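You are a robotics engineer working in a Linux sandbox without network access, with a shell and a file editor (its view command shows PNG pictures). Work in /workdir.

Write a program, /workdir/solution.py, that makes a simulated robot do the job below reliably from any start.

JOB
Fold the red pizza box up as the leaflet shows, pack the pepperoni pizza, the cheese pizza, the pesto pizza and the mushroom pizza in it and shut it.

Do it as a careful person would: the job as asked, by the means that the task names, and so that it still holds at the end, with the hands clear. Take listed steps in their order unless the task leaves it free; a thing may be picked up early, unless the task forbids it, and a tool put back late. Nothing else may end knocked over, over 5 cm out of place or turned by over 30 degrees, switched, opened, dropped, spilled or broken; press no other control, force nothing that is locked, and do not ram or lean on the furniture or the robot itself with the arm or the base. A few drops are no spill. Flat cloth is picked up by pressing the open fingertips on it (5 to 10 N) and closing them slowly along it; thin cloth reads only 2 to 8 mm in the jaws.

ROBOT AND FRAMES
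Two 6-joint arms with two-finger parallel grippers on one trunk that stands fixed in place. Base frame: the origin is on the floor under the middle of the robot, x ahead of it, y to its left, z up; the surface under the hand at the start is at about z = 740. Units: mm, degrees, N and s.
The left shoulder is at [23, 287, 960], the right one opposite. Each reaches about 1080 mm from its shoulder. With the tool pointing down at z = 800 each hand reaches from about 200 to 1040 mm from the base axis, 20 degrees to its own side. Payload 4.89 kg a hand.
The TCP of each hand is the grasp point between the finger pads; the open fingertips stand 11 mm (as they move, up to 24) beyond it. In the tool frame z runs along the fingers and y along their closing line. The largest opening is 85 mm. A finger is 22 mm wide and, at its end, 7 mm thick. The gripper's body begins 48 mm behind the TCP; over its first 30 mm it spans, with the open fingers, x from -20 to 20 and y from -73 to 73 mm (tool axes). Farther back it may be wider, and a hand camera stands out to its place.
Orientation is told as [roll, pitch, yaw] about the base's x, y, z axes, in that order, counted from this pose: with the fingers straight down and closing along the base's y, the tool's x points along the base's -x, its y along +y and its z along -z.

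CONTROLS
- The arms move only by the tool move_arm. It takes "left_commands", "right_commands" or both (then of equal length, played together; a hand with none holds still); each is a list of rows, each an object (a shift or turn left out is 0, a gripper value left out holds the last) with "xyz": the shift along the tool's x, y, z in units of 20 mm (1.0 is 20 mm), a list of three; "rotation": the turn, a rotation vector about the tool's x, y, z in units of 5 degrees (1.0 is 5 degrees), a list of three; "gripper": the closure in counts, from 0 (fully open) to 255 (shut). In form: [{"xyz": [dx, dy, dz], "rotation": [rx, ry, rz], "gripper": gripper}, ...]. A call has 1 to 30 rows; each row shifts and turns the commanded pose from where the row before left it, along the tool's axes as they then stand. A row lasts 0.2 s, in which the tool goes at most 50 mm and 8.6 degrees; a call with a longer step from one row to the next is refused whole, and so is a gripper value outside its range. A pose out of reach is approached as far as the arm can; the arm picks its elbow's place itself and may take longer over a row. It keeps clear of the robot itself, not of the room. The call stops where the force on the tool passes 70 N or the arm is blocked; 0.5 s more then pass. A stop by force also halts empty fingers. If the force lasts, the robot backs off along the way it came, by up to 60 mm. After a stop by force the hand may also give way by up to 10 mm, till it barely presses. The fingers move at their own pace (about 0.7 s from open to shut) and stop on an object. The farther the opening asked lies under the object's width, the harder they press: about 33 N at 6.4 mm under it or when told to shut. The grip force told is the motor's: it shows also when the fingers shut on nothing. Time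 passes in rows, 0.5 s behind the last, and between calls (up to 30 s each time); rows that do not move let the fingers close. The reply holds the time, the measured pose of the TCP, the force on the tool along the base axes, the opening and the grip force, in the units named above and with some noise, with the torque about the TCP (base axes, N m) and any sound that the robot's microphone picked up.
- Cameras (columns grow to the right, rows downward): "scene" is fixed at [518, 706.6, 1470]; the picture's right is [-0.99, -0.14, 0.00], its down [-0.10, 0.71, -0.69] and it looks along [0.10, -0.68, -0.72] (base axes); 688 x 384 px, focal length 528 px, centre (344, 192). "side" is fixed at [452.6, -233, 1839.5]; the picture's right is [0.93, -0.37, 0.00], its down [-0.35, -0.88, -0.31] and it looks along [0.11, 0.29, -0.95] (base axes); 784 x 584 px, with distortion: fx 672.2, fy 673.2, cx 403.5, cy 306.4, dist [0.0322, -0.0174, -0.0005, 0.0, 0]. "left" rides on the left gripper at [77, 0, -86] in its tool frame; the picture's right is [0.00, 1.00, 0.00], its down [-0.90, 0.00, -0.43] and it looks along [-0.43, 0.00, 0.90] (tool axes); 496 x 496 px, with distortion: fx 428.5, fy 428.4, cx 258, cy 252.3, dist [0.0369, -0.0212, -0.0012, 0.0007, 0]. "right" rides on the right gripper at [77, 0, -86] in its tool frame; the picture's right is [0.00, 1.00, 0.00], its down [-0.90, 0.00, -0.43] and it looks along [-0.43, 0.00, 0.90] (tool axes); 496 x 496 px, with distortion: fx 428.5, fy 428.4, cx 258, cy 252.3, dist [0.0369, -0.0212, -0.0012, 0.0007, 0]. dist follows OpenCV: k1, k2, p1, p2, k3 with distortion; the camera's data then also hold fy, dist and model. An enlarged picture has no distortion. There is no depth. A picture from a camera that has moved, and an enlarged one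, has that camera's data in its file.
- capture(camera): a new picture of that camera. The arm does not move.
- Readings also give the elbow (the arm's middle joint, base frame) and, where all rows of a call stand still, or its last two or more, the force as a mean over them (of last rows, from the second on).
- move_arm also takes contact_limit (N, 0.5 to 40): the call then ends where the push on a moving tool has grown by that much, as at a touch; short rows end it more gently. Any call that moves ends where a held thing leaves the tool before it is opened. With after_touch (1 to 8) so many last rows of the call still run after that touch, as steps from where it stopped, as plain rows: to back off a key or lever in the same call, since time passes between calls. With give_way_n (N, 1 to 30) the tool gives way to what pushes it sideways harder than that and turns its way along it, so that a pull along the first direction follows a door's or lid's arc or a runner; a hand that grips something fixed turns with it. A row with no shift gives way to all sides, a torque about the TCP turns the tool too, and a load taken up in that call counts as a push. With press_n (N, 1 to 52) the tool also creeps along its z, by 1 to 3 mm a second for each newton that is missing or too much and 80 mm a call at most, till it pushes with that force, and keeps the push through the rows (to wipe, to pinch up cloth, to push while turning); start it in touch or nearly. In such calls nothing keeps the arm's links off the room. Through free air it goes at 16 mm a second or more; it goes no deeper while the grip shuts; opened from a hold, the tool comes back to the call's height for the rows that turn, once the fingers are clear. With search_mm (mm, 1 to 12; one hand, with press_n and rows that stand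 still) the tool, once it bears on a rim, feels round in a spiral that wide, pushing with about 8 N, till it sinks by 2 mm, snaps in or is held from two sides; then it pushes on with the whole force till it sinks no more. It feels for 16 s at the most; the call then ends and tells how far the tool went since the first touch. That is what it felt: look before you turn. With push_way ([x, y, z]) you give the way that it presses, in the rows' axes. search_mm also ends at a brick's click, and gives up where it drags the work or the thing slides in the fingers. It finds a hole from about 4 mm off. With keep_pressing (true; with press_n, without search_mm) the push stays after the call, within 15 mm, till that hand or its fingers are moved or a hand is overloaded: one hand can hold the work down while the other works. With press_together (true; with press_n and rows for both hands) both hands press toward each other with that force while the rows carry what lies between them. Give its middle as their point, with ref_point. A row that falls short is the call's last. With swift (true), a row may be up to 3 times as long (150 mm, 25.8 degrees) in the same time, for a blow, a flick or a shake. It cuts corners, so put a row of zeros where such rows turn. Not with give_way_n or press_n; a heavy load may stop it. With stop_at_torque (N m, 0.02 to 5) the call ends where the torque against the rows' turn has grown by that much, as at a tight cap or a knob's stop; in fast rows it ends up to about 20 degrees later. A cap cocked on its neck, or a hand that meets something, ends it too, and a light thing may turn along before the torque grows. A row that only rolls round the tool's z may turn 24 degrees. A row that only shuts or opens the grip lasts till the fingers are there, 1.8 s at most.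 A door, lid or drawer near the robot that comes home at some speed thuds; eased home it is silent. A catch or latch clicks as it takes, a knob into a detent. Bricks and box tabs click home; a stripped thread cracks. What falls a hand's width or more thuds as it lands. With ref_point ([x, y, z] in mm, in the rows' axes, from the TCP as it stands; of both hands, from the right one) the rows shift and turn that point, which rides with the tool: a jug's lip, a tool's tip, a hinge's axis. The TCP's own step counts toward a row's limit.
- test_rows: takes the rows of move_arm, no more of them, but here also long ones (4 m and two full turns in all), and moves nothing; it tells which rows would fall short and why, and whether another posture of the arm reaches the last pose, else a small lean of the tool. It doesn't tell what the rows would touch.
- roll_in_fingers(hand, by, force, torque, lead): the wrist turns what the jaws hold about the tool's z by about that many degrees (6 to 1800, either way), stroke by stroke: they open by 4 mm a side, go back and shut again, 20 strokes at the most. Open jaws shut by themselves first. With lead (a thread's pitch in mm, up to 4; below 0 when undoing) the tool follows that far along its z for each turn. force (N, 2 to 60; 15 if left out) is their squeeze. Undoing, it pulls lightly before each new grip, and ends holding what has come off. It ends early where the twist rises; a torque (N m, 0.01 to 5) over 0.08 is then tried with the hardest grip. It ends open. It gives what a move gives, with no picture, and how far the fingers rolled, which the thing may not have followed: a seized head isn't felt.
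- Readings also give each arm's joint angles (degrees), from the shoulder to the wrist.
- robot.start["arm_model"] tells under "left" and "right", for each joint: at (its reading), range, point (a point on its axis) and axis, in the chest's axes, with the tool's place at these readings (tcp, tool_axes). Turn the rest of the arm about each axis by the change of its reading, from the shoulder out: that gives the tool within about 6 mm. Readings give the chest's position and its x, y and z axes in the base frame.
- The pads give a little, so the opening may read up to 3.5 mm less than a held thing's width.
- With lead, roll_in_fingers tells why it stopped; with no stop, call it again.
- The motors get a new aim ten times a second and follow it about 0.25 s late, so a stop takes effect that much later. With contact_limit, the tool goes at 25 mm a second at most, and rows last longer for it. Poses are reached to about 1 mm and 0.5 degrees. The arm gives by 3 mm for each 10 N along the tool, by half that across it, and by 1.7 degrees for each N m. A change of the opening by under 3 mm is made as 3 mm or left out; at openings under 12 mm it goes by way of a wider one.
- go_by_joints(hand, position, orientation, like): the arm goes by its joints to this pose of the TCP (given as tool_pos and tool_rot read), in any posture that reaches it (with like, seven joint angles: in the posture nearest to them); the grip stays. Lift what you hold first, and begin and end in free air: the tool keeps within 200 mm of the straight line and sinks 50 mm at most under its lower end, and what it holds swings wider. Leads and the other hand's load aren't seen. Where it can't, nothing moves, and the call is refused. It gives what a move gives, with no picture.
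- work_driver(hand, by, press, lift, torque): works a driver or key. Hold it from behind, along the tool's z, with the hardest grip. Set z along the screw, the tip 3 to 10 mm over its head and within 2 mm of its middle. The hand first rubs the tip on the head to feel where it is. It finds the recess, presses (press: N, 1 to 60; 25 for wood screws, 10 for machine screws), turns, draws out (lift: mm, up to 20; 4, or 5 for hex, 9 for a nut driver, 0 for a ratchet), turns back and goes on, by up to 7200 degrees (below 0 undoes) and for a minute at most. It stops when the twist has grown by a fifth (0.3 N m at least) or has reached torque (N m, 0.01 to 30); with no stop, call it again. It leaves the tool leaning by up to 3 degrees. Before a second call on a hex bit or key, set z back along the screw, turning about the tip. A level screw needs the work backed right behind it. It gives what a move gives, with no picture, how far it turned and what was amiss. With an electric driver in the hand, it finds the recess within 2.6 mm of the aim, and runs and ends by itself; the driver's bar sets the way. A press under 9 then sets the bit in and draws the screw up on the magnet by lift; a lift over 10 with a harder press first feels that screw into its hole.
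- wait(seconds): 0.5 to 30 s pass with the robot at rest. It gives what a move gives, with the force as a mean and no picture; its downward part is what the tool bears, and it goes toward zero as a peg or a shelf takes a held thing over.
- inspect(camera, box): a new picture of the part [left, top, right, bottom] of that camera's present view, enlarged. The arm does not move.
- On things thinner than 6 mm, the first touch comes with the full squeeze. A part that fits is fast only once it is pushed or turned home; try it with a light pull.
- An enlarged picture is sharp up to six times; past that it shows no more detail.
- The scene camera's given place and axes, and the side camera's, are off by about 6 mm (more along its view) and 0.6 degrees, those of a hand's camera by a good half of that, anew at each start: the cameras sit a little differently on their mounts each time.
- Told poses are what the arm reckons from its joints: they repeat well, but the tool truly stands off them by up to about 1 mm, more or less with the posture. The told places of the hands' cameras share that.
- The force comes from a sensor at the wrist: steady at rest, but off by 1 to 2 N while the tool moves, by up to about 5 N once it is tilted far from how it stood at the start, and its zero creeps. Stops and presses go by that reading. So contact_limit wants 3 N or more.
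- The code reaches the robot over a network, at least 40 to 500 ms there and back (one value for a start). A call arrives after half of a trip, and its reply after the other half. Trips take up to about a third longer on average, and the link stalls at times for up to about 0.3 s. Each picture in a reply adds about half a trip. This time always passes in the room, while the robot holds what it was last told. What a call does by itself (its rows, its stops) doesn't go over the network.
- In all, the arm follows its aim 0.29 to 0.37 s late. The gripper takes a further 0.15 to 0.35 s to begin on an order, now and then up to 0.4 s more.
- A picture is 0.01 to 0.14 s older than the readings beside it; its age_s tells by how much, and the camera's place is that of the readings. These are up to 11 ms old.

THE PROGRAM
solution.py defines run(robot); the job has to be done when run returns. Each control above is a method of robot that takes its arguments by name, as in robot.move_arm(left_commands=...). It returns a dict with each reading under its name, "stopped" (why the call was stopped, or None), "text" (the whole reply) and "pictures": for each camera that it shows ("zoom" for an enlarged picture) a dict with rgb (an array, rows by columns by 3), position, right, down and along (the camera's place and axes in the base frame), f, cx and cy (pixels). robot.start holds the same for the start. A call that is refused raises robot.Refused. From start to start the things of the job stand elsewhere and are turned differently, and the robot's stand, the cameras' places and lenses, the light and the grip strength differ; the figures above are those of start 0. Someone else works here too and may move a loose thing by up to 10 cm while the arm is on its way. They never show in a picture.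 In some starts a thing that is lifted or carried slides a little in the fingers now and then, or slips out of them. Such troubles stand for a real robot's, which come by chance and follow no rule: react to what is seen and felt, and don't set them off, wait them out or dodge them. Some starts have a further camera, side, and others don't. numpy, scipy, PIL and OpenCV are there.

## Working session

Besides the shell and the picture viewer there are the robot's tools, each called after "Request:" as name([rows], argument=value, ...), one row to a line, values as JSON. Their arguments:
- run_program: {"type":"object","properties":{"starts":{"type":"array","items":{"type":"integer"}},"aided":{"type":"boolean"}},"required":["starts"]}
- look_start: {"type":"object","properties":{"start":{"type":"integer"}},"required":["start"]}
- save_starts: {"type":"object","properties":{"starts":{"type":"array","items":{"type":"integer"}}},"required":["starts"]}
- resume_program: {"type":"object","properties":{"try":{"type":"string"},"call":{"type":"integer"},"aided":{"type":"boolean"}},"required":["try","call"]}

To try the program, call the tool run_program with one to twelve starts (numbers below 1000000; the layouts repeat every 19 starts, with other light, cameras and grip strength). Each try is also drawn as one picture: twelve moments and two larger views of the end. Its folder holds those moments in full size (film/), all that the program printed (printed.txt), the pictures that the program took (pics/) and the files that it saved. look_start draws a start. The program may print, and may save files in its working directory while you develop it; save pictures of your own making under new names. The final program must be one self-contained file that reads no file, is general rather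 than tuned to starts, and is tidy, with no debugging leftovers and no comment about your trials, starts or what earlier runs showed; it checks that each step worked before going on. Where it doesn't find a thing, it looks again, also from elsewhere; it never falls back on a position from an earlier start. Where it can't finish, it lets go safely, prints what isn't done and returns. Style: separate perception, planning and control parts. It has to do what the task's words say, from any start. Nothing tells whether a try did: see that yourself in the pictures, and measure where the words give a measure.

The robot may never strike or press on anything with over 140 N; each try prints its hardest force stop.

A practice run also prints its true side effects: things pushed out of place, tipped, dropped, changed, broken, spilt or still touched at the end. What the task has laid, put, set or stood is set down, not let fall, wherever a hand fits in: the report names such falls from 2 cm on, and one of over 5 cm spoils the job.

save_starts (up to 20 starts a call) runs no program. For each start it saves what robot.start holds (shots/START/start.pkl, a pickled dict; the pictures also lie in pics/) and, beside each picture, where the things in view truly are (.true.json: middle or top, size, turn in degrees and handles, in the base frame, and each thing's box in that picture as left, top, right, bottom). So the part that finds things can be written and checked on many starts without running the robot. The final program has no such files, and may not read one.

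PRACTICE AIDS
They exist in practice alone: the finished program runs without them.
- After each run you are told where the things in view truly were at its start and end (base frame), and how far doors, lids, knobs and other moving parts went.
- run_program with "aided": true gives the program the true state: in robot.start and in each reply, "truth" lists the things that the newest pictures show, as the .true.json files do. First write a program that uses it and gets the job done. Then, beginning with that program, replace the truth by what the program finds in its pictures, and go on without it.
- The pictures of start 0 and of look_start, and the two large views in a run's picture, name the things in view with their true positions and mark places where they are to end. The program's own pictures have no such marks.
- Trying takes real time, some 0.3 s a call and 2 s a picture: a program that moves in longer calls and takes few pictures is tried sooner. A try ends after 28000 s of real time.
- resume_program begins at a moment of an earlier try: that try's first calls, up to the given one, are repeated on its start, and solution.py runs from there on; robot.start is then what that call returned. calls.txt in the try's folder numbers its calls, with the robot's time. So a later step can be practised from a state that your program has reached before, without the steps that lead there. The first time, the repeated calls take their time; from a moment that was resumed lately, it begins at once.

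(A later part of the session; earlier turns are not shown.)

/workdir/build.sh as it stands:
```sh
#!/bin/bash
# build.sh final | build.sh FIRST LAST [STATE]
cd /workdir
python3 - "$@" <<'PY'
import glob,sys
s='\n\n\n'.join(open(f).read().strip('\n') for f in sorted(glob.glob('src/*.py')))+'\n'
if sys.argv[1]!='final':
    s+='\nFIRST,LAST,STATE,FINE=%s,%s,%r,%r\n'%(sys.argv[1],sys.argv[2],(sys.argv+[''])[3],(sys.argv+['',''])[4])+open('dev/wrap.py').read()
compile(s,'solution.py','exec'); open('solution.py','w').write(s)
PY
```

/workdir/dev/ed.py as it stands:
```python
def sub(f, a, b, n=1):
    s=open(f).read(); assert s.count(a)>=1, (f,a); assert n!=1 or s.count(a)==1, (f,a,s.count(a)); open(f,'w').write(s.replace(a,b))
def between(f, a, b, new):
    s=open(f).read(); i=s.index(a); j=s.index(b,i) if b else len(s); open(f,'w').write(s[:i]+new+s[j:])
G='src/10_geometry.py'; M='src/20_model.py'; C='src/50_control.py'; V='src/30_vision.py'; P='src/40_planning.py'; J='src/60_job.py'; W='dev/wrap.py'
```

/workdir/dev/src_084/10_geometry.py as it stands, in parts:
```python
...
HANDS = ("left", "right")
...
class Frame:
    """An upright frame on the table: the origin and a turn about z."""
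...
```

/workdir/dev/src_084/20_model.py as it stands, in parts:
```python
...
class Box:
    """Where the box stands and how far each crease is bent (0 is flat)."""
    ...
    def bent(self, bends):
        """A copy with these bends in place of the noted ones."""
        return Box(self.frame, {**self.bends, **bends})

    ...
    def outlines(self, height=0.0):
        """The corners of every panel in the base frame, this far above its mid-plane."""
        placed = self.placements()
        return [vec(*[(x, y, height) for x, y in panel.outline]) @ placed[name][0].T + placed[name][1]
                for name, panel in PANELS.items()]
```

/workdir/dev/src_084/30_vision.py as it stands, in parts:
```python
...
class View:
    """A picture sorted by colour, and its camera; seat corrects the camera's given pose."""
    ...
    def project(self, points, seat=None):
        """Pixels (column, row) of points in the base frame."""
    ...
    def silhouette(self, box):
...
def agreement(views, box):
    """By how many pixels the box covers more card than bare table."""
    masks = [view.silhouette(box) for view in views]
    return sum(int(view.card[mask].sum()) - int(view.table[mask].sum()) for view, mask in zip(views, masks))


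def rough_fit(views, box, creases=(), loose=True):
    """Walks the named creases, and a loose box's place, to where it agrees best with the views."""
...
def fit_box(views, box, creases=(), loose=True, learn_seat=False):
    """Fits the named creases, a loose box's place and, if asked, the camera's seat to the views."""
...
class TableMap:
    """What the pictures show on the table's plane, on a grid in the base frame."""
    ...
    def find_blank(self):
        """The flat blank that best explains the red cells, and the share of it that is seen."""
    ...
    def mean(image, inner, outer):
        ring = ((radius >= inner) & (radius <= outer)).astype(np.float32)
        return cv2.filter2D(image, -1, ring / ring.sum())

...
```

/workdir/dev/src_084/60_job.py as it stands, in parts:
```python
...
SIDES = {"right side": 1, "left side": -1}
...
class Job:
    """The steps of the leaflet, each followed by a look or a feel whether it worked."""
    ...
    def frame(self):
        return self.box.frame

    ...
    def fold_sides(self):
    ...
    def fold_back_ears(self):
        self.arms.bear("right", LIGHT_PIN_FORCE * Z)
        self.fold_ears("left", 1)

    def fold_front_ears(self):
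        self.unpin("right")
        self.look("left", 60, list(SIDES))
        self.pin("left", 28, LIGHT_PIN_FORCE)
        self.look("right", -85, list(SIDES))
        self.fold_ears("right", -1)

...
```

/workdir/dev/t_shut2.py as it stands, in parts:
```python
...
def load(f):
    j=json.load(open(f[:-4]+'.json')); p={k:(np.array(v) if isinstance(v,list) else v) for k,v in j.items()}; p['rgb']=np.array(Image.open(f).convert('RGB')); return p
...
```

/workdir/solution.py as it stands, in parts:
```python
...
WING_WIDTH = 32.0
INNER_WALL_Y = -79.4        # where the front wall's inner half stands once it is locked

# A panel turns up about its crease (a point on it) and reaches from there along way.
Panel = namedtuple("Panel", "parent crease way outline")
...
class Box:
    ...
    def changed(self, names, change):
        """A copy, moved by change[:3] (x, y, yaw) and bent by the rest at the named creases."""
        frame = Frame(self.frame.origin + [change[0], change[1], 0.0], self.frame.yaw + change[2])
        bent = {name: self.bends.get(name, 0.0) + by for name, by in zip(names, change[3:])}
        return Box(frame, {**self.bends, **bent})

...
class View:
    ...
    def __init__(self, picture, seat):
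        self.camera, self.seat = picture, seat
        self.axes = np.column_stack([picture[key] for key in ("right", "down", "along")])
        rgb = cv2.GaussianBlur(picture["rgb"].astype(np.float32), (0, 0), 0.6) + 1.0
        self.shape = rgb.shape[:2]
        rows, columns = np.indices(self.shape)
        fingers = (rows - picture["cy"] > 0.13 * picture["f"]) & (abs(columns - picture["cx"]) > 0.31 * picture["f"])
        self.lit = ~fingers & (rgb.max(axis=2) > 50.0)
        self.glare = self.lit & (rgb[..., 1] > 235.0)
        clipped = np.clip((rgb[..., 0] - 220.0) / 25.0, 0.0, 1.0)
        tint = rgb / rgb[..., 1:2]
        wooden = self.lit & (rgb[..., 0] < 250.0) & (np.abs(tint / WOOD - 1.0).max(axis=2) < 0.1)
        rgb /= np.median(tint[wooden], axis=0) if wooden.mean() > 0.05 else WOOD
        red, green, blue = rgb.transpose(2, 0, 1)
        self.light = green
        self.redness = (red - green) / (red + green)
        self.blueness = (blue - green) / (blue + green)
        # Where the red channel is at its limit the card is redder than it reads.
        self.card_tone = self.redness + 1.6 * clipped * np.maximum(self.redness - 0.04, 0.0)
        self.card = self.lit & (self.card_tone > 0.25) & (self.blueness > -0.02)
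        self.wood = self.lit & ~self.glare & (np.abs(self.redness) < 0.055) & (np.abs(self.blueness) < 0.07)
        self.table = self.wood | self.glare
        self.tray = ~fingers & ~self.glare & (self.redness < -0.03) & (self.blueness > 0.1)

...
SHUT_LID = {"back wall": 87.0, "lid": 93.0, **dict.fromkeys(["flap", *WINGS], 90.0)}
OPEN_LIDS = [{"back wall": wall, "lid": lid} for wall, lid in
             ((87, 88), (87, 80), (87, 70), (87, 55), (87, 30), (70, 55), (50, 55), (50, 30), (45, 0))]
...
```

View /workdir/dev/m.png

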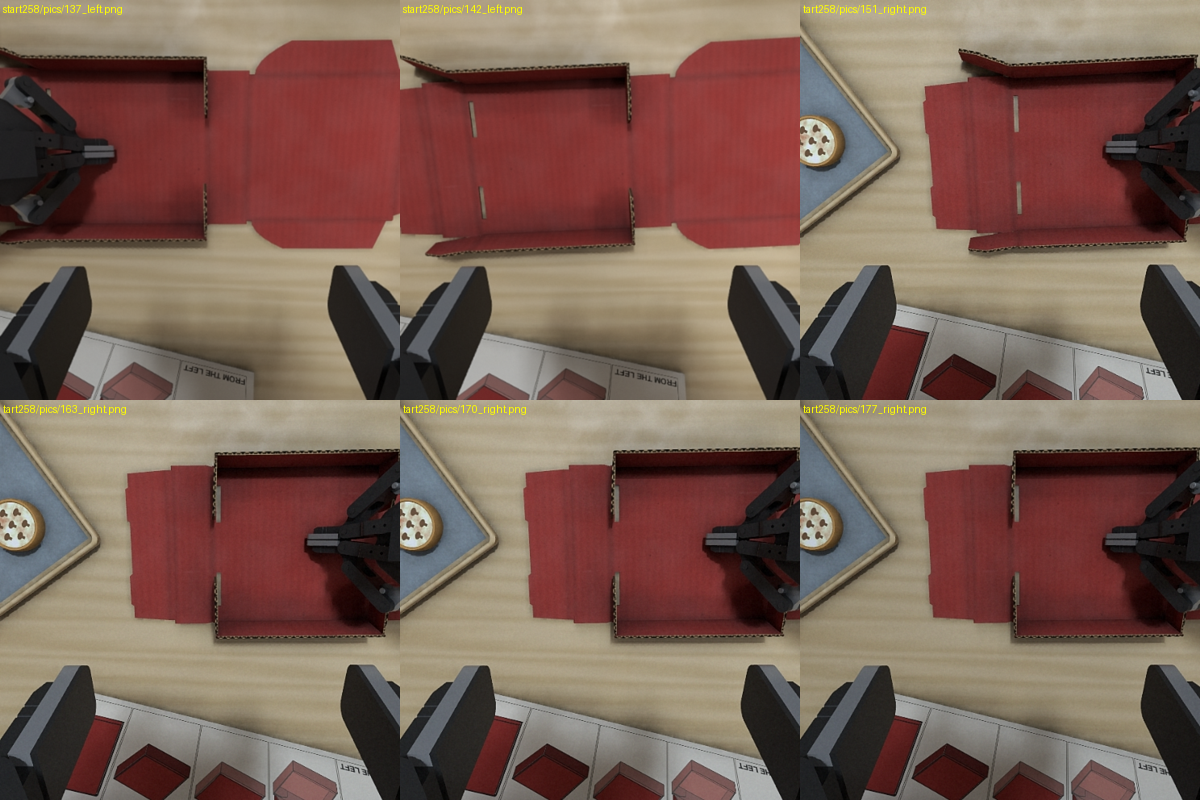

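```bash
cd /workdir; cat > dev/t_ear.py <<'E'
import sys; A=sys.argv[1:]; sys.argv=sys.argv[:1]
exec(open('/workdir/dev/t_shut2.py').read().split("if __name__")[0])
from multiprocessing import Pool
def seats(d):
    F=sorted(glob.glob(d+'/pics/*.png')); F=[f for f in F if int(os.path.basename(f)[:3])<200]
    k=None
    for i in range(len(F)-11):
        if all('right' in f for f in F[i:i+6]) and all('left' in f for f in F[i+6:i+12]): k=i
    out={}
    for h,run in (('right',F[k:k+6]),('left',F[k+6:k+12])):
        views=[View(load(f),np.zeros(6)) for f in run]
        box,_=TableMap(views,740.).find_blank()
        fit=fit_box(views,rough_fit(views[2:3],box),learn_seat=True); out[h]=fit.seat
    return out,fit.box.frame.origin,fit.box.frame.yaw,sorted(glob.glob(d+'/pics/*.png'))[k+12:]
def one(d):
    S,o,yaw,F=seats(d); r=next(i for i,f in enumerate(F) if 'right' in f)
    E=lambda e,v:{s+' '+e+' ear':v for s in HANDS}; sides=dict.fromkeys(SIDES,87.)
    cases=[('back',0,F[r-3]),('back',1,F[r-2]),('front',0,F[r]),('front',1,F[r+1])]
    out=[]
    for end,folded,f in cases:
        h='left' if 'left' in f else 'right'; v=[View(load(f),S[h])]
        b={**sides,**E('back',90. if folded or end=='front' else -10.),**E('front',90. if folded and end=='front' else -10.)}
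        fit=fit_box(v,rough_fit(v,Box(Frame(o,yaw),b),list(SIDES)),list(SIDES))
        out.append((end,folded,f,S[h],fit.box.frame.origin,fit.box.frame.yaw,fit.box.bends))
    return out
if __name__=='__main__':
    D=[d for a in A for d in sorted(glob.glob(a))]
    with Pool(min(8,os.cpu_count())) as p: R=p.map(one,D)
    pickle.dump(R,open('/workdir/dev/ears.pkl','wb'))
E
nproc; time python3 dev/t_ear.py 'runs/084_*' 'runs/080_*' 'runs/075_*'
cat > dev/t_ear2.py <<'E'
import sys; sys.argv=sys.argv[:1]
exec(open('/workdir/dev/t_shut2.py').read().split("if __name__")[0])
for R in pickle.load(open('/workdir/dev/ears.pkl','rb')):
    row=[]
    for end,folded,f,seat,o,yaw,b in R:
        v=View(load(f),seat); box=Box(Frame(o,yaw),b); row.append('|')
        for s in HANDS:
            n=s+' '+end+' ear'; a,c=(v.silhouette(box.bent({n:x})) for x in (90.,-10.)); m=c&~a
            row.append('%5d/%-4d c%.2f t%.2f'%(agreement([v],box.bent({n:-10.}))-agreement([v],box.bent({n:90.})),m.sum(),v.card[m].mean(),v.table[m].mean()))
    print(R[0][2][5:17][-3:],*row)
E
python3 dev/t_ear2.py 2>/dev/null
```

```text
2
255 |    -8/503  c0.07 t0.09   569/843  c0.75 t0.07 |  -856/863  c0.00 t0.99  -966/982  c0.00 t0.98 |   226/1150 c0.23 t0.04   782/990  c0.82 t0.03 |  -659/690  c0.01 t0.96  -941/954  c0.00 t0.99
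256 |   286/761  c0.43 t0.05   585/772  c0.78 t0.02 |  -957/958  c0.00 t1.00  -920/934  c0.00 t0.99 |   724/1131 c0.68 t0.04   813/985  c0.83 t0.01 | -1056/1093 c0.00 t0.97  -913/930  c0.00 t0.98
257 |   338/794  c0.54 t0.12   572/775  c0.78 t0.04 | -1090/1093 c0.00 t1.00  -922/936  c0.00 t0.99 |    94/1251 c0.13 t0.06   774/951  c0.81 t0.00 |  -854/889  c0.00 t0.96  -931/949  c0.00 t0.98
258 |   -96/643  c0.36 t0.51   615/805  c0.78 t0.02 |  -769/769  c0.00 t1.00 -1018/1043 c0.00 t0.98 |   225/916  c0.39 t0.14   909/1065 c0.87 t0.01 |  -970/999  c0.01 t0.98 -1011/1027 c0.00 t0.98
259 |   373/763  c0.55 t0.06   615/758  c0.82 t0.01 |  -947/957  c0.00 t0.99  -920/927  c0.00 t0.99 |   228/1237 c0.23 t0.04   796/958  c0.83 t0.00 | -1054/1080 c0.00 t0.98  -954/966  c0.00 t0.99
262 |   -52/1013 c0.05 t0.10   653/838  c0.79 t0.01 |  -358/383  c0.00 t0.93 -1003/1030 c0.00 t0.97 |   -21/413  c0.05 t0.10   803/1029 c0.78 t0.00 |  -260/412  c0.10 t0.73  -963/989  c0.00 t0.97
265 |    82/896  c0.28 t0.19   585/788  c0.76 t0.02 |  -358/385  c0.00 t0.93  -953/958  c0.00 t0.99 |   -43/818  c0.01 t0.06   801/990  c0.81 t0.01 |  -568/615  c0.01 t0.94  -969/998  c0.00 t0.97
267 |   139/772  c0.37 t0.19   551/772  c0.75 t0.04 | -1039/1046 c0.00 t0.99  -896/906  c0.00 t0.99 |   115/1463 c0.18 t0.10   849/1002 c0.86 t0.01 |  -748/786  c0.01 t0.96  -971/984  c0.00 t0.99
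269 |   393/858  c0.52 t0.06   628/786  c0.83 t0.03 | -1052/1066 c0.00 t0.99  -905/913  c0.00 t0.99 |   109/1164 c0.13 t0.04   758/966  c0.82 t0.03 |  -826/847  c0.00 t0.98  -948/968  c0.00 t0.98
270 |   205/954  c0.42 t0.20   621/807  c0.78 t0.01 |  -941/953  c0.00 t0.99  -942/954  c0.00 t0.99 |     0/829  c0.08 t0.08   810/997  c0.81 t0.00 |  -986/1007 c0.00 t0.98  -947/976  c0.00 t0.97
271 |    93/782  c0.31 t0.19   535/825  c0.71 t0.06 |  -879/880  c0.00 t1.00  -913/934  c0.00 t0.98 |   102/1087 c0.16 t0.07   786/975  c0.82 t0.01 | -1030/1074 c0.00 t0.96  -899/926  c0.00 t0.97
273 |   183/787  c0.30 t0.07   518/825  c0.74 t0.11 |  -832/837  c0.00 t0.99  -938/954  c0.00 t0.98 |   162/1108 c0.18 t0.03   719/944  c0.82 t0.06 | -1020/1047 c0.00 t0.98  -857/867  c0.00 t0.99
240 |   320/758  c0.47 t0.05   605/742  c0.82 t0.01 |  -963/976  c0.00 t0.99  -855/868  c0.00 t0.99 |   441/1218 c0.40 t0.03   815/967  c0.85 t0.01 |  -871/913  c0.01 t0.96  -921/940  c0.00 t0.98
241 |   333/784  c0.51 t0.09   626/821  c0.78 t0.02 |  -979/986  c0.00 t0.99  -981/1003 c0.00 t0.98 |   199/1118 c0.20 t0.02   817/991  c0.84 t0.02 | -1049/1072 c0.00 t0.98  -973/984  c0.00 t0.99
242 |   158/699  c0.46 t0.24   592/764  c0.78 t0.01 |  -847/848  c0.00 t1.00  -924/934  c0.00 t0.99 |   334/1127 c0.37 t0.07   842/1004 c0.84 t0.00 |  -991/1011 c0.00 t0.98  -991/1008 c0.00 t0.98
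243 |   258/760  c0.39 t0.05   566/762  c0.74 t0.00 |  -966/971  c0.00 t0.99  -918/923  c0.00 t0.99 |   398/1167 c0.37 t0.02   840/1020 c0.83 t0.00 | -1102/1117 c0.00 t0.99  -980/1005 c0.00 t0.98
244 |  -257/1491 c0.24 t0.41   633/821  c0.77 t0.00 | -1008/1010 c0.00 t1.00  -927/942  c0.00 t0.98 |   251/1052 c0.31 t0.07   800/962  c0.83 t0.00 | -1011/1022 c0.00 t0.99  -946/968  c0.00 t0.98
245 |   410/801  c0.58 t0.07   581/752  c0.81 t0.04 | -1006/1018 c0.00 t0.99  -869/871  c0.00 t1.00 |   381/1178 c0.38 t0.05   789/953  c0.84 t0.01 |  -801/817  c0.00 t0.98  -935/951  c0.00 t0.98
246 |  -175/608  c0.25 t0.54   594/781  c0.77 t0.01 |  -402/454  c0.00 t0.89  -929/939  c0.00 t0.99 |   -38/1154 c0.13 t0.16   806/959  c0.84 t0.00 |  -523/554  c0.01 t0.95  -885/898  c0.00 t0.99
247 |   203/771  c0.34 t0.08   516/752  c0.75 t0.06 |  -932/935  c0.00 t1.00  -840/841  c0.00 t1.00 |   242/1066 c0.26 t0.03   672/885  c0.80 t0.04 |  -936/952  c0.00 t0.98  -911/923  c0.00 t0.99
249 |     2/903  c0.34 t0.34   667/831  c0.82 t0.01 |  -772/776  c0.00 t0.99 -1002/1028 c0.00 t0.97 |   -12/1008 c0.12 t0.13   838/999  c0.84 t0.00 | -1036/1061 c0.00 t0.98  -970/998  c0.00 t0.97
252 |   -68/214  c0.01 t0.33   604/799  c0.76 t0.00 |  -179/184  c0.00 t0.97  -943/960  c0.00 t0.98 |   197/1064 c0.24 t0.05   840/1044 c0.81 t0.00 |  -929/944  c0.00 t0.98  -999/1025 c0.00 t0.97
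253 |   253/844  c0.35 t0.05   665/811  c0.82 t0.00 | -1034/1043 c0.00 t0.99  -940/956  c0.00 t0.98 |   121/1103 c0.14 t0.03   824/972  c0.85 t0.00 | -1030/1068 c0.00 t0.97  -940/963  c0.00 t0.98
254 |   141/734  c0.43 t0.23   533/765  c0.74 t0.05 |  -976/985  c0.00 t0.99  -858/880  c0.00 t0.97 |   143/1160 c0.19 t0.07   773/966  c0.81 t0.01 |  -934/953  c0.00 t0.98  -976/993  c0.00 t0.98
228 |   123/747  c0.47 t0.30   650/809  c0.80 t0.00 |  -972/977  c0.00 t0.99  -928/937  c0.00 t0.99 |   -70/828  c0.00 t0.08   815/966  c0.85 t0.00 |  -562/597  c0.01 t0.95  -948/982  c0.00 t0.97
229 |   333/721  c0.54 t0.08   546/784  c0.71 t0.01 |  -913/913  c0.00 t1.00  -886/899  c0.00 t0.99 |   781/1118 c0.72 t0.02   857/983  c0.87 t0.00 | -1028/1053 c0.00 t0.98  -949/969  c0.00 t0.98
230 |   -47/1061 c0.09 t0.13   605/774  c0.80 t0.02 | -1334/1352 c0.00 t0.99  -926/940  c0.00 t0.99 |    16/1247 c0.04 t0.03   828/970  c0.86 t0.01 |  -281/451  c0.14 t0.76  -945/973  c0.00 t0.97
231 |   398/733  c0.63 t0.09   577/766  c0.76 t0.01 |  -889/893  c0.00 t1.00  -917/925  c0.00 t0.99 |   396/1141 c0.38 t0.04   818/958  c0.85 t0.00 | -1046/1065 c0.00 t0.98  -991/1012 c0.00 t0.98
232 |   287/842  c0.39 t0.05   635/753  c0.85 t0.00 |  -984/989  c0.00 t0.99  -911/921  c0.00 t0.99 |    35/1144 c0.05 t0.02   778/956  c0.82 t0.00 |  -577/620  c0.01 t0.94  -916/938  c0.00 t0.98
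233 |    16/631  c0.34 t0.32   621/813  c0.77 t0.01 |  -888/897  c0.00 t0.99  -935/946  c0.00 t0.99 |   130/1045 c0.21 t0.08   836/1041 c0.80 t0.00 | -1000/1019 c0.00 t0.98  -963/985  c0.00 t0.98
234 |   305/775  c0.50 t0.11   601/761  c0.80 t0.01 |  -969/977  c0.00 t0.99  -910/915  c0.00 t0.99 |    74/1124 c0.10 t0.04   855/1018 c0.84 t0.00 | -1014/1040 c0.00 t0.98  -939/979  c0.00 t0.96
235 |   182/806  c0.30 t0.08   611/825  c0.77 t0.03 |  -742/751  c0.00 t0.99  -915/924  c0.00 t0.99 |     0/1050 c0.04 t0.04   824/1026 c0.81 t0.01 |  -787/808  c0.00 t0.97  -983/1017 c0.00 t0.97
236 |   189/781  c0.30 t0.06   624/804  c0.78 t0.01 |  -890/895  c0.00 t0.99  -937/959  c0.00 t0.98 |   232/1156 c0.23 t0.03   796/980  c0.81 t0.00 |  -973/994  c0.00 t0.98  -978/995  c0.00 t0.98
237 |   175/831  c0.22 t0.01   537/792  c0.75 t0.07 | -1066/1068 c0.00 t1.00  -912/935  c0.00 t0.98 |   478/1182 c0.42 t0.02   744/954  c0.82 t0.04 |  -823/852  c0.00 t0.97  -928/942  c0.00 t0.99
238 |  -115/1355 c0.26 t0.35   600/829  c0.77 t0.05 |  -360/417  c0.00 t0.87  -944/953  c0.00 t0.99 |   -34/437  c0.04 t0.11   714/954  c0.78 t0.03 |  -677/703  c0.00 t0.96  -889/913  c0.00 t0.97
239 |    25/692  c0.13 t0.09   587/764  c0.77 t0.01 |  -854/860  c0.00 t0.99  -881/896  c0.00 t0.98 |    37/1125 c0.06 t0.03   806/989  c0.82 t0.00 | -1077/1112 c0.00 t0.97  -887/911  c0.00 t0.97
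real	1m30.036s
user	2m36.645s
sys	0m1.554s
```

```bash
cd /workdir; cat > dev/t_replay.py <<'E'
"""Replays the looks of the first folding steps on recorded pictures."""
exec(open('/workdir/dev/t_ear.py').read().split("def one")[0])
class Stub:
    def __init__(s,F): s.F=list(F); s.loads={}
    def picture(s,c):
        f=s.F.pop(0); s.last=f; assert c in f,(c,f); return load(f)
    def __getattr__(s,k): return lambda *a,**kw: True
def replay(d,verbose=True):
    S,o,yaw,F=seats(d)
    job=Job.__new__(Job); job.arms=Stub(F); job.seats=S; job.table=740.; job.box=Box(Frame(o,yaw)); job.pins={}; job.views=[]
    job.lift=lambda *a:9.
    look0=job.look; lo0=job.looks_otherwise
    def look(*a,**k):
        look0(*a,**k)
        if verbose: print(' ',job.arms.last[-13:],job.frame.origin[:2],round(job.frame.yaw,1),{n:round(job.box.bends.get(n,0),1) for n in SIDES},len(job.views))
    def lo(g):
        if verbose: print('     ',g,agreement(job.views,job.box),[agreement(job.views,job.box.bent(x)) for x in g])
        return lo0(g)
    job.look=look; job.looks_otherwise=lo
    try: job.fold_sides(); job.fold_back_ears(); job.fold_front_ears()
    except (Trouble,AssertionError,IndexError) as t: print('  TROUBLE',repr(t))
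    return job
if __name__=='__main__':
    for d in A: print(d); job=replay(d)
    v=job.views[0]; im=v.camera['rgb'].copy()
    for face in job.box.outlines(): cv2.polylines(im,[np.round(v.project(face)).astype(np.int32)],True,(0,255,0),1)
    k=np.zeros_like(im); k[v.card]=(200,0,0); k[v.table]=(200,200,120)
    Image.fromarray(np.hstack([im,k])).save('/workdir/dev/m.png')
E
python3 dev/t_replay.py runs/084_start258
```

```text
runs/084_start258
  /094_left.png [592.6  70.1] -0.1 {'right side': 0, 'left side': 0} 1
  /108_left.png [590.9  70.7] 0.4 {'right side': np.float64(88.9), 'left side': 0} 1
  /121_left.png [593.5  70.5] 0.1 {'right side': np.float64(89.2), 'left side': np.float64(152.3)} 1
  /137_left.png [584.4  71. ] -2.3 {'right side': np.float64(67.8), 'left side': np.float64(152.3)} 1
      [{'right back ear': -10.0}] 86420 [85213]
      [{'left back ear': -10.0}] 86420 [86222]
  /142_left.png [584.7  70.3] -2.1 {'right side': np.float64(71.2), 'left side': np.float64(147.6)} 1
  151_right.png [592.9  69.7] -0.5 {'right side': np.float64(85.0), 'left side': np.float64(156.6)} 1
  163_right.png [592.1  69.9] -0.2 {'right side': np.float64(85.0), 'left side': np.float64(156.6)} 1
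      [{'right front ear': -10.0}] 48649 [47646]
      [{'left front ear': -10.0}] 48649 [48693]
  170_right.png [592.   69.9] -0.2 {'right side': np.float64(85.3), 'left side': np.float64(156.6)} 1
      [{'left front ear': -10.0}] 49302 [49337]
  177_right.png [592.  70.] -0.2 {'right side': np.float64(85.3), 'left side': np.float64(156.6)} 1
      [{'left front ear': -10.0}] 48691 [48727]
  TROUBLE Trouble('an ear does not stay in')
```

View /workdir/dev/m.png

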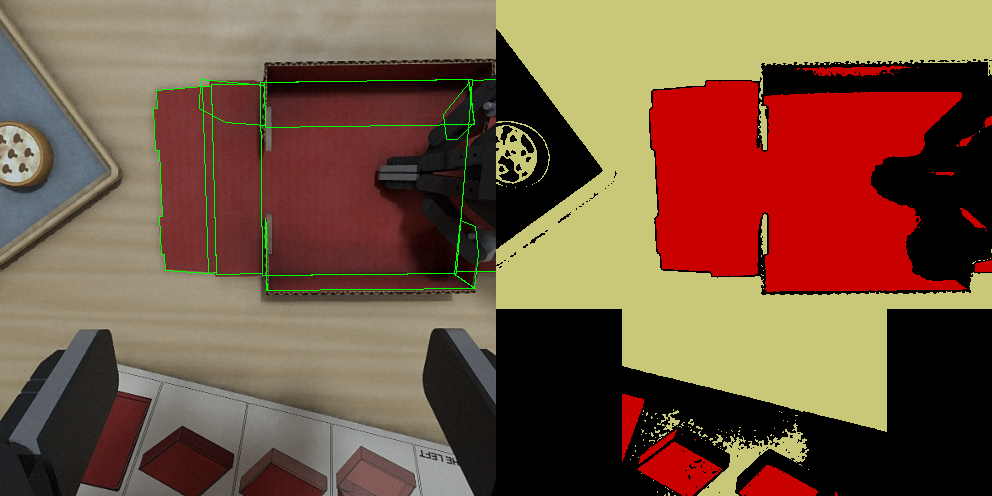

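```bash
cd /workdir; cat > dev/t_replay2.py <<'E'
exec(open('/workdir/dev/t_replay.py').read().split("if __name__")[0].replace("        if verbose: print(' ',job.arms","        L.append((job.box.bends.get('right side',0),job.box.bends.get('left side',0),*job.frame.origin[:2],job.frame.yaw))\n        if verbose: print(' ',job.arms").replace("        return lo0(g)","        M.append(agreement(job.views,job.box)-agreement(job.views,job.box.bent(g[0])))\n        return lo0(g)"))
def go(d):
    global L,M; L=[];M=[]
    import io,contextlib; o=io.StringIO()
    with contextlib.redirect_stdout(o): replay(d,False)
    L=np.array(L)
    return '%s R %s L %s x %s yaw %s ears %s %s'%(d[-3:],L[1:,0].round().astype(int),L[2:,1].round().astype(int),(L[:,2]-L[0,2]).round().astype(int),np.ptp(L[:,4]).round(1),M,o.getvalue().strip()[:40])
if __name__=='__main__':
    with Pool(2) as p:
        for l in p.imap(go,[d for a in A for d in sorted(glob.glob(a))]): print(l)
E
python3 dev/t_replay2.py 'runs/084_*' 'runs/080_*' 'runs/075_*' | sed 's/  */ /g'
python3 - <<'E'
import numpy as np,cv2
from PIL import Image
a=cv2.GaussianBlur(np.array(Image.open('/workdir/runs/084_start258/pics/177_right.png').convert('RGB')).astype('f4'),(0,0),.6)+1
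for r in range(58,100,3): print(r,a[r,300].round(),a[r,440].round(), end=' | ')
for n,(r0,r1,c0,c1) in dict(side=(72,90,280,440),grip=(150,200,430,490),shadow=(235,270,420,450)).items():
    p=a[r0:r1,c0:c1].reshape(-1,3); red=(p[:,0]-p[:,1])/(p[:,0]+p[:,1]); print('\n',n,np.percentile(p[:,0],[5,50,95]).round(),np.percentile(red,[5,50,95]).round(2))
E
```

```text
255 R [90 89 85 86 86 86] L [87 87 87 85 85] x [ 0 -1 0 0 1 2 2] yaw 0.5 ears [966, 970, 967, 1112] 
256 R [89 89 84 85 85 87] L [90 86 85 84 87] x [ 0 -2 0 -1 0 1 2] yaw 0.4 ears [922, 960, 913, 1056] 
257 R [90 90 85 86 86 85] L [89 85 85 84 84] x [ 0 -1 1 2 1 1 1] yaw 1.1 ears [922, 1090, 941, 1240] 
258 R [89 89 68 71 85 85 85 85] L [152 152 148 157 157 157 157] x [ 0 -2 1 -8 -8 0 0 -1 -1] yaw 2.7 ears [1207, 198, 1003, -44, -35, -36] TROUBLE Trouble('an ear does not stay in
259 R [90 90 86 86 86 87] L [90 86 86 84 84] x [ 0 -2 1 2 1 1 1] yaw 1.7 ears [920, 990, 954, 1223] 
262 R [89 89 84 84 85 85] L [80 80 80 80 80] x [ 0 -2 1 2 2 2 3] yaw 1.9 ears [1003, 1395, 950, 1325] 
265 R [89 88 83 84 85 84] L [87 87 86 86 88] x [ 0 -1 1 2 2 2 1] yaw 2.4 ears [956, 959, 969, 997] 
267 R [90 90 85 86 86 87] L [89 86 84 81 87] x [ 0 -1 1 0 0 3 3] yaw 0.4 ears [890, 1074, 979, 1117] 
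269 R [90 91 87 87 86 86] L [89 85 85 86 86] x [ 0 -1 2 5 4 3 2] yaw 2.2 ears [904, 1052, 948, 1115] 
270 R [89 89 85 85 85 86] L [92 89 88 88 89] x [ 0 -1 1 1 0 0 1] yaw 0.5 ears [942, 916, 947, 979] 
271 R [89 88 85 86 86 87] L [87 88 87 82 82] x [ 0 -2 0 0 0 -1 -1] yaw 0.6 ears [922, 891, 907, 1339] 
273 R [91 90 86 86 87 88] L [90 87 85 84 87] x [ 0 -1 0 1 0 1 1] yaw 0.4 ears [938, 923, 865, 1013] 
240 R [89 90 86 85 87 87] L [90 86 87 85 87] x [ 0 -2 1 1 0 2 2] yaw 0.5 ears [855, 963, 919, 1123] 
241 R [88 89 83 83 85 86] L [90 87 87 86 86] x [ 0 -2 0 0 -1 0 0] yaw 1.0 ears [981, 979, 954, 1064] 
242 R [90 89 84 85 86 85] L [92 89 88 88 88] x [ 0 -2 0 -1 0 -1 -1] yaw 0.6 ears [924, 856, 991, 991] 
243 R [89 89 85 85 85 85] L [90 90 85 85 85] x [ 0 -1 1 1 0 0 0] yaw 0.5 ears [918, 804, 973, 1164] 
244 R [90 89 85 85 85 85] L [87 87 86 87 88] x [ 0 -2 0 0 0 -1 -1] yaw 0.5 ears [927, 1008, 958, 1013] 
245 R [90 90 87 86 86 86] L [89 86 86 85 87] x [ 0 -2 0 0 0 2 1] yaw 0.5 ears [857, 996, 925, 1041] 
246 R [88 88 88 83 84 85 85] L [71 95 90 85 84 90] x [ 0 -1 0 0 0 0 2 1] yaw 1.6 ears [962, 794, 908, 827] 
247 R [90 90 87 86 87 86] L [90 86 86 85 88] x [ 0 -2 1 1 0 1 0] yaw 0.4 ears [828, 956, 911, 918] 
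249 R [89 89 83 84 85 85] L [82 82 88 88 88] x [ 0 -2 0 0 0 -1 -1] yaw 1.3 ears [1000, 1250, 972, 1036] 
252 R [89 88 84 84 84 84] L [87 87 87 86 86] x [ 0 -1 1 1 1 0 -1] yaw 1.4 ears [942, 942, 999, 1103] 
253 R [89 89 85 84 86 86] L [90 87 86 86 87] x [ 0 -2 0 0 -1 1 1] yaw 0.6 ears [949, 1024, 940, 1030] 
254 R [90 89 86 86 86 85] L [92 86 86 86 88] x [ 0 -1 1 1 0 1 0] yaw 0.6 ears [858, 976, 976, 934] 
228 R [90 89 85 85 86 86] L [92 85 87 87 87] x [ 0 -1 1 1 0 1 1] yaw 0.5 ears [928, 1067, 948, 1041] 
229 R [89 88 84 85 86 86] L [91 87 86 86 87] x [ 0 -2 0 0 0 1 1] yaw 0.5 ears [885, 908, 946, 1033] 
230 R [90 90 85 86 86 87] L [90 90 83 84 84] x [ 0 -1 1 3 3 2 2] yaw 2.7 ears [926, 820, 945, 1255] 
231 R [89 89 85 85 86 85] L [91 87 87 85 87] x [ 0 -1 1 3 3 2 2] yaw 2.7 ears [916, 892, 991, 1046] 
232 R [90 90 86 86 86 87] L [89 86 86 86 86] x [ 0 -2 0 1 0 1 1] yaw 1.4 ears [918, 982, 916, 1108] 
233 R [88 88 84 84 85 85] L [92 87 82 88 88] x [ 0 -2 0 0 0 0 -1] yaw 0.4 ears [922, 980, 963, 1003] 
234 R [90 89 84 85 85 86] L [91 87 87 86 87] x [ 0 -1 1 0 0 -1 -1] yaw 0.6 ears [910, 968, 937, 1031] 
235 R [89 88 86 86 85 85] L [87 87 84 87 87] x [ 0 -1 0 1 1 1 0] yaw 0.5 ears [913, 943, 988, 1027] 
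236 R [89 89 84 85 86 86] L [91 87 86 85 87] x [ 0 -1 0 2 1 1 2] yaw 1.6 ears [937, 890, 968, 1028] 
237 R [90 90 86 86 87 86] L [90 86 85 85 86] x [ 0 -2 1 1 1 2 2] yaw 0.6 ears [917, 1084, 928, 1142] 
238 R [90 90 87 86 86 87] L [91 91 84 84 87] x [ 0 -1 1 2 2 3 3] yaw 1.1 ears [941, 809, 889, 1044] 
239 R [89 89 85 84 85 87] L [163 186 189 188 188] x [ 0 -2 0 0 0 -2 -2] yaw 0.5 ears [872, 2, 887, 0] 
58 [145. 139. 126.] [130. 122. 104.] | 61 [111. 104.  95.] [56. 48. 35.] | 64 [78. 66. 53.] [45. 22. 16.] | 67 [47. 14.  9.] [41.  8.  8.] | 70 [48. 11.  9.] [37.  7.  6.] | 73 [45. 11.  8.] [31.  6.  4.] | 76 [45. 11. 10.] [33.  7.  6.] | 79 [39.  8.  7.] [30.  9.  8.] | 82 [25.  4.  6.] [13.  4.  3.] | 85 [18.  5.  4.] [17.  5.  4.] | 88 [24.  6.  6.] [25.  7.  6.] | 91 [33.  7.  6.] [46. 19. 18.] | 94 [54. 21. 21.] [68. 28. 29.] | 97 [72. 31. 30.] [81. 36. 37.] | 
 side [18. 35. 51.] [0.49 0.61 0.7 ]

 grip [ 8. 25. 39.] [-0.01  0.05  0.41]

 shadow [16. 27. 33.] [0.51 0.68 0.81]
```

```bash
cd /workdir; PYTHONPATH=dev python3 - <<'E'
from ed import *
sub(V,'''        self.card = self.lit & (self.card_tone > 0.25) & (self.blueness > -0.02)
''','''        shaded_card = ~fingers & (red > 12.0) & (red < 60.0) & (self.redness > 0.42)
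        self.card = shaded_card | (self.lit & (self.card_tone > 0.25) & (self.blueness > -0.02))
''')
sub(M,'''INNER_WALL_Y = -79.4        # where the front wall's inner half stands once it is locked
''','''INNER_WALL_Y = -79.4        # where the front wall's inner half stands once it is locked
MOST_BEND = 115.0           # a crease that is let go springs back to less than this
''')
sub(M,'''{name: self.bends.get(name, 0.0) + by for name''','''{name: min(self.bends.get(name, 0.0) + by, MOST_BEND) for name''')
E
./build.sh final; awk 'length>120' solution.py; python3 dev/t_replay2.py 'runs/084_*' 'runs/080_*' 'runs/075_*' | sed 's/  */ /g'; python3 dev/t_replay.py runs/084_start258 >/dev/null; cat dev/t_shut3.py
```

```text
255 R [90 90 85 86 87 86] L [91 87 85 85 88] x [ 0 -1 0 1 1 2 2] yaw 0.4 ears [948, 978, 957, 983] 
256 R [89 89 85 85 86 87] L [91 87 85 86 87] x [ 0 -2 0 0 0 2 2] yaw 0.4 ears [897, 941, 912, 1056] 
257 R [90 90 86 86 86 86] L [89 83 85 85 87] x [ 0 -1 1 2 1 1 1] yaw 1.2 ears [901, 1158, 929, 1098] 
258 R [89 89 82 83 85 85] L [93 90 89 88 89] x [ 0 -2 1 0 0 0 0] yaw 0.9 ears [997, 799, 980, 972] 
259 R [90 90 86 86 86 87] L [90 84 86 86 87] x [ 0 -2 1 2 1 1 1] yaw 1.8 ears [906, 1058, 952, 1052] 
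262 R [89 88 84 84 85 85] L [90 87 87 87 88] x [ 0 -2 1 2 2 2 3] yaw 2.0 ears [1008, 1004, 953, 915] 
265 R [89 88 83 84 85 85] L [93 87 75 85 87] x [ 0 -1 1 2 2 2 2] yaw 2.5 ears [954, 941, 940, 1015] 
267 R [90 90 86 86 87 87] L [91 87 84 87 87] x [ 0 -1 1 1 1 3 3] yaw 0.4 ears [848, 1021, 980, 1111] 
269 R [90 91 87 86 87 87] L [89 85 86 85 86] x [ 0 -1 2 5 3 3 2] yaw 2.3 ears [906, 1050, 942, 1085] 
270 R [89 89 85 85 85 86] L [92 88 85 88 88] x [ 0 -1 1 1 0 1 1] yaw 0.6 ears [942, 947, 921, 978] 
271 R [89 89 86 86 86 87] L [92 85 87 87 87] x [ 0 -2 0 1 0 -1 -1] yaw 0.6 ears [858, 990, 902, 1026] 
273 R [91 91 88 86 87 88] L [90 85 84 86 86] x [ 0 -1 1 2 0 2 2] yaw 0.5 ears [854, 1015, 830, 1067] 
240 R [89 90 86 85 87 88] L [91 86 87 85 87] x [ 0 -2 1 1 0 2 2] yaw 0.5 ears [849, 958, 907, 1131] 
241 R [88 88 83 83 85 87] L [91 87 87 86 86] x [ 0 -2 0 0 -1 0 0] yaw 1.1 ears [972, 977, 944, 1068] 
242 R [90 89 85 85 86 85] L [92 88 88 88 88] x [ 0 -2 0 0 0 -1 -1] yaw 0.6 ears [905, 898, 991, 1016] 
243 R [89 89 85 84 85 86] L [90 86 86 86 87] x [ 0 -1 1 1 0 0 0] yaw 0.5 ears [895, 995, 970, 1047] 
244 R [90 89 85 85 85 86] L [90 86 87 87 88] x [ 0 -2 0 0 0 -1 -1] yaw 0.5 ears [923, 1051, 946, 1011] 
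245 R [90 90 87 86 86 87] L [90 85 86 85 86] x [ 0 -2 0 0 0 2 1] yaw 0.6 ears [859, 1001, 916, 1079] 
246 R [88 88 88 84 84 85 86] L [92 95 90 89 89 89] x [ 0 -1 0 0 1 0 2 2] yaw 1.7 ears [-599, 167, 937, 885, 884] 
247 R [90 90 87 86 87 86] L [90 86 84 85 87] x [ 0 -2 1 1 0 1 0] yaw 0.5 ears [833, 950, 881, 941] 
249 R [89 89 83 84 85 86] L [92 89 89 88 88] x [ 0 -2 0 0 0 -1 -1] yaw 1.3 ears [1007, 880, 971, 1033] 
252 R [89 88 83 84 84 84] L [87 88 87 87 90] x [ 0 -1 0 1 1 1 -1] yaw 1.5 ears [940, 895, 993, 927] 
253 R [89 89 85 84 86 86] L [91 87 87 86 87] x [ 0 -2 0 0 -1 1 1] yaw 0.6 ears [939, 1015, 940, 1071] 
254 R [90 90 87 86 87 86] L [91 86 83 85 88] x [ 0 -1 1 2 1 1 1] yaw 0.6 ears [837, 974, 975, 958] 
228 R [90 89 86 85 86 86] L [92 87 87 86 87] x [ 0 -1 1 1 0 1 1] yaw 0.5 ears [923, 989, 928, 1053] 
229 R [89 88 85 85 86 86] L [91 87 87 86 87] x [ 0 -2 0 0 0 1 1] yaw 0.5 ears [859, 924, 958, 1035] 
230 R [90 90 85 86 87 87] L [89 85 85 84 87] x [ 0 -1 1 3 2 3 3] yaw 2.8 ears [922, 1026, 949, 1052] 
231 R [89 89 85 85 86 85] L [91 87 87 86 87] x [ 0 -1 1 3 3 2 2] yaw 2.8 ears [917, 891, 978, 1055] 
232 R [90 90 86 86 86 87] L [89 86 86 85 85] x [ 0 -2 0 1 0 1 1] yaw 1.5 ears [907, 999, 907, 1145] 
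233 R [88 88 84 84 85 86] L [93 87 88 88 88] x [ 0 -2 0 0 0 0 0] yaw 0.4 ears [939, 960, 940, 1023] 
234 R [90 89 85 85 85 87] L [91 87 87 86 87] x [ 0 -1 1 0 0 -1 -1] yaw 0.7 ears [893, 970, 928, 1044] 
235 R [89 89 86 86 86 85] L [91 86 85 86 87] x [ 0 -1 1 1 1 1 0] yaw 0.5 ears [904, 990, 972, 990] 
236 R [89 89 85 85 86 86] L [91 86 86 85 87] x [ 0 -1 0 2 1 2 2] yaw 1.6 ears [918, 917, 944, 1041] 
237 R [90 90 86 86 87 87] L [90 85 85 85 86] x [ 0 -2 1 1 1 2 2] yaw 0.6 ears [904, 1094, 926, 1145] 
238 R [90 90 87 86 87 87] L [90 86 86 85 86] x [ 0 -1 1 2 2 4 3] yaw 1.3 ears [938, 1047, 858, 1077] 
239 R [89 89 85 84 85 87] L [91 87 87 86 86] x [ 0 -2 0 0 0 -1 -2] yaw 0.5 ears [858, 910, 887, 1115] 
import sys; sys.path.insert(0,'dev')
exec(open('dev/t_shut2.py').read().split("if __name__")[0])
rng=np.random.default_rng(0)
L=[(87,93),(87,89),(87,86),(87,80),(87,70),(87,55),(87,30),(70,55),(50,55),(50,30),(45,0)]
print(L)
for d in sys.argv[1:]:
    seat,o,yaw=seat_of(d)
    F=[f for f in sorted(glob.glob(d+'/pics/*right.png'))[-7:] if load(f)['along'][2]>-0.75]
    for f in F:
        v=[View(load(f),seat)]
        for k in range(2):
            fr=Frame(o+k*vec(*rng.normal(0,6,2),0),yaw+k*rng.normal(0,2))
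            R=[rough_fit(v,Box(fr,{**B,'back wall':w,'lid':l})) for w,l in L]
            r=max(R,key=lambda r:agreement(v,r)); fit=fit_box(v,r)
            A=[agreement(v,Box(fit.box.frame,{**B,'back wall':w,'lid':l})) for w,l in L]
            print(f[9:],(r.bends['back wall'],r.bends['lid']),fit.box.frame.origin[:2],round(fit.box.frame.yaw,1),fit.spread.max().round(2),fit.support,[a-A[0] for a in A[1:]])
```

View /workdir/dev/m.png

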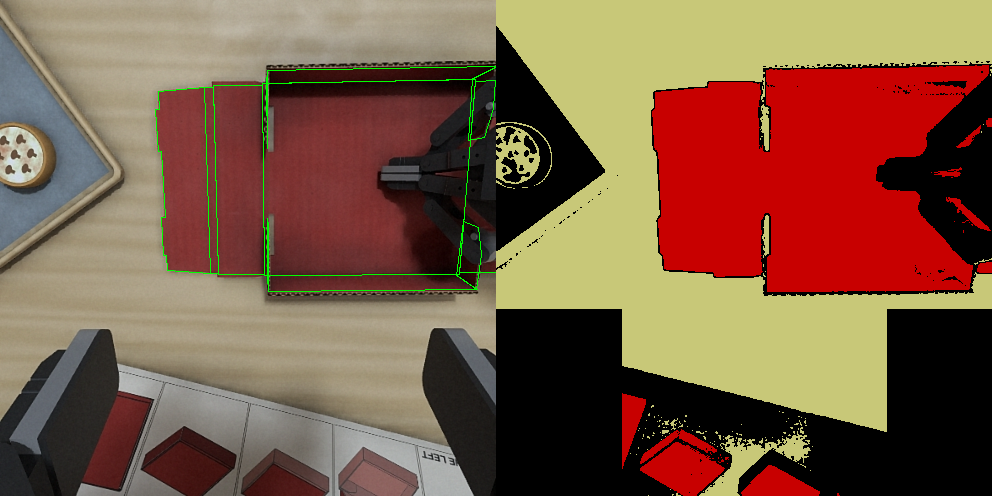

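```bash
cd /workdir; cat > dev/t_shut4.py <<'E'
exec(open('/workdir/dev/t_ear.py').read().split("def one")[0])
def go(d):
    try: S,o,yaw,F=seats(d)
    except Exception as e: return d+' no seats'
    f=F[-1]; p=load(f)
    if p['along'][2]<-0.8: return d[-3:]+' no shut view'
    v=[View(p,S['right'])]; b=Box(Frame(o,yaw),{**B,**SHUT_LID})
    r=max((rough_fit(v,b.bent(g)) for g in ({},*OPEN_LIDS)),key=partial(agreement,v)); fit=fit_box(v,r)
    box=Box(fit.box.frame,b.bends); a=agreement(v,box)
    return '%s:%d(%d)'%(d[-3:],a-max(agreement(v,box.bent(g)) for g in OPEN_LIDS),fit.support[0])
if __name__=='__main__':
    with Pool(2) as p: print(*p.map(go,[d for a in A for d in sorted(glob.glob(a))]))
E
python3 dev/t_shut4.py 'runs/084_*' 'runs/080_*' 'runs/075_*'; cp solution.py dev/solution_085.py; rm -rf dev/src_085; cp -r src dev/src_085; grep -c "development\|pickle\|open(" solution.py
```

```text
255:662(166) 256:676(168) 257:629(155) 258 no shut view 259:764(160) 262:702(181) 265:632(158) 267:757(177) 269:657(165) 270:623(175) 271:662(177) 273:633(178) 240:669(148) 241:671(143) 242:652(177) 243:662(162) 244:622(161) 245:681(164) 246:647(170) 247:647(151) 249:642(156) 252:644(142) 253:663(159) 254 no shut view 228:614(171) 229:662(175) 230:707(170) 231:660(178) 232:644(151) 233:716(174) 234:652(168) 235:643(175) 236:663(154) 237:672(169) 238:628(178) 239:651(163)
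0
```

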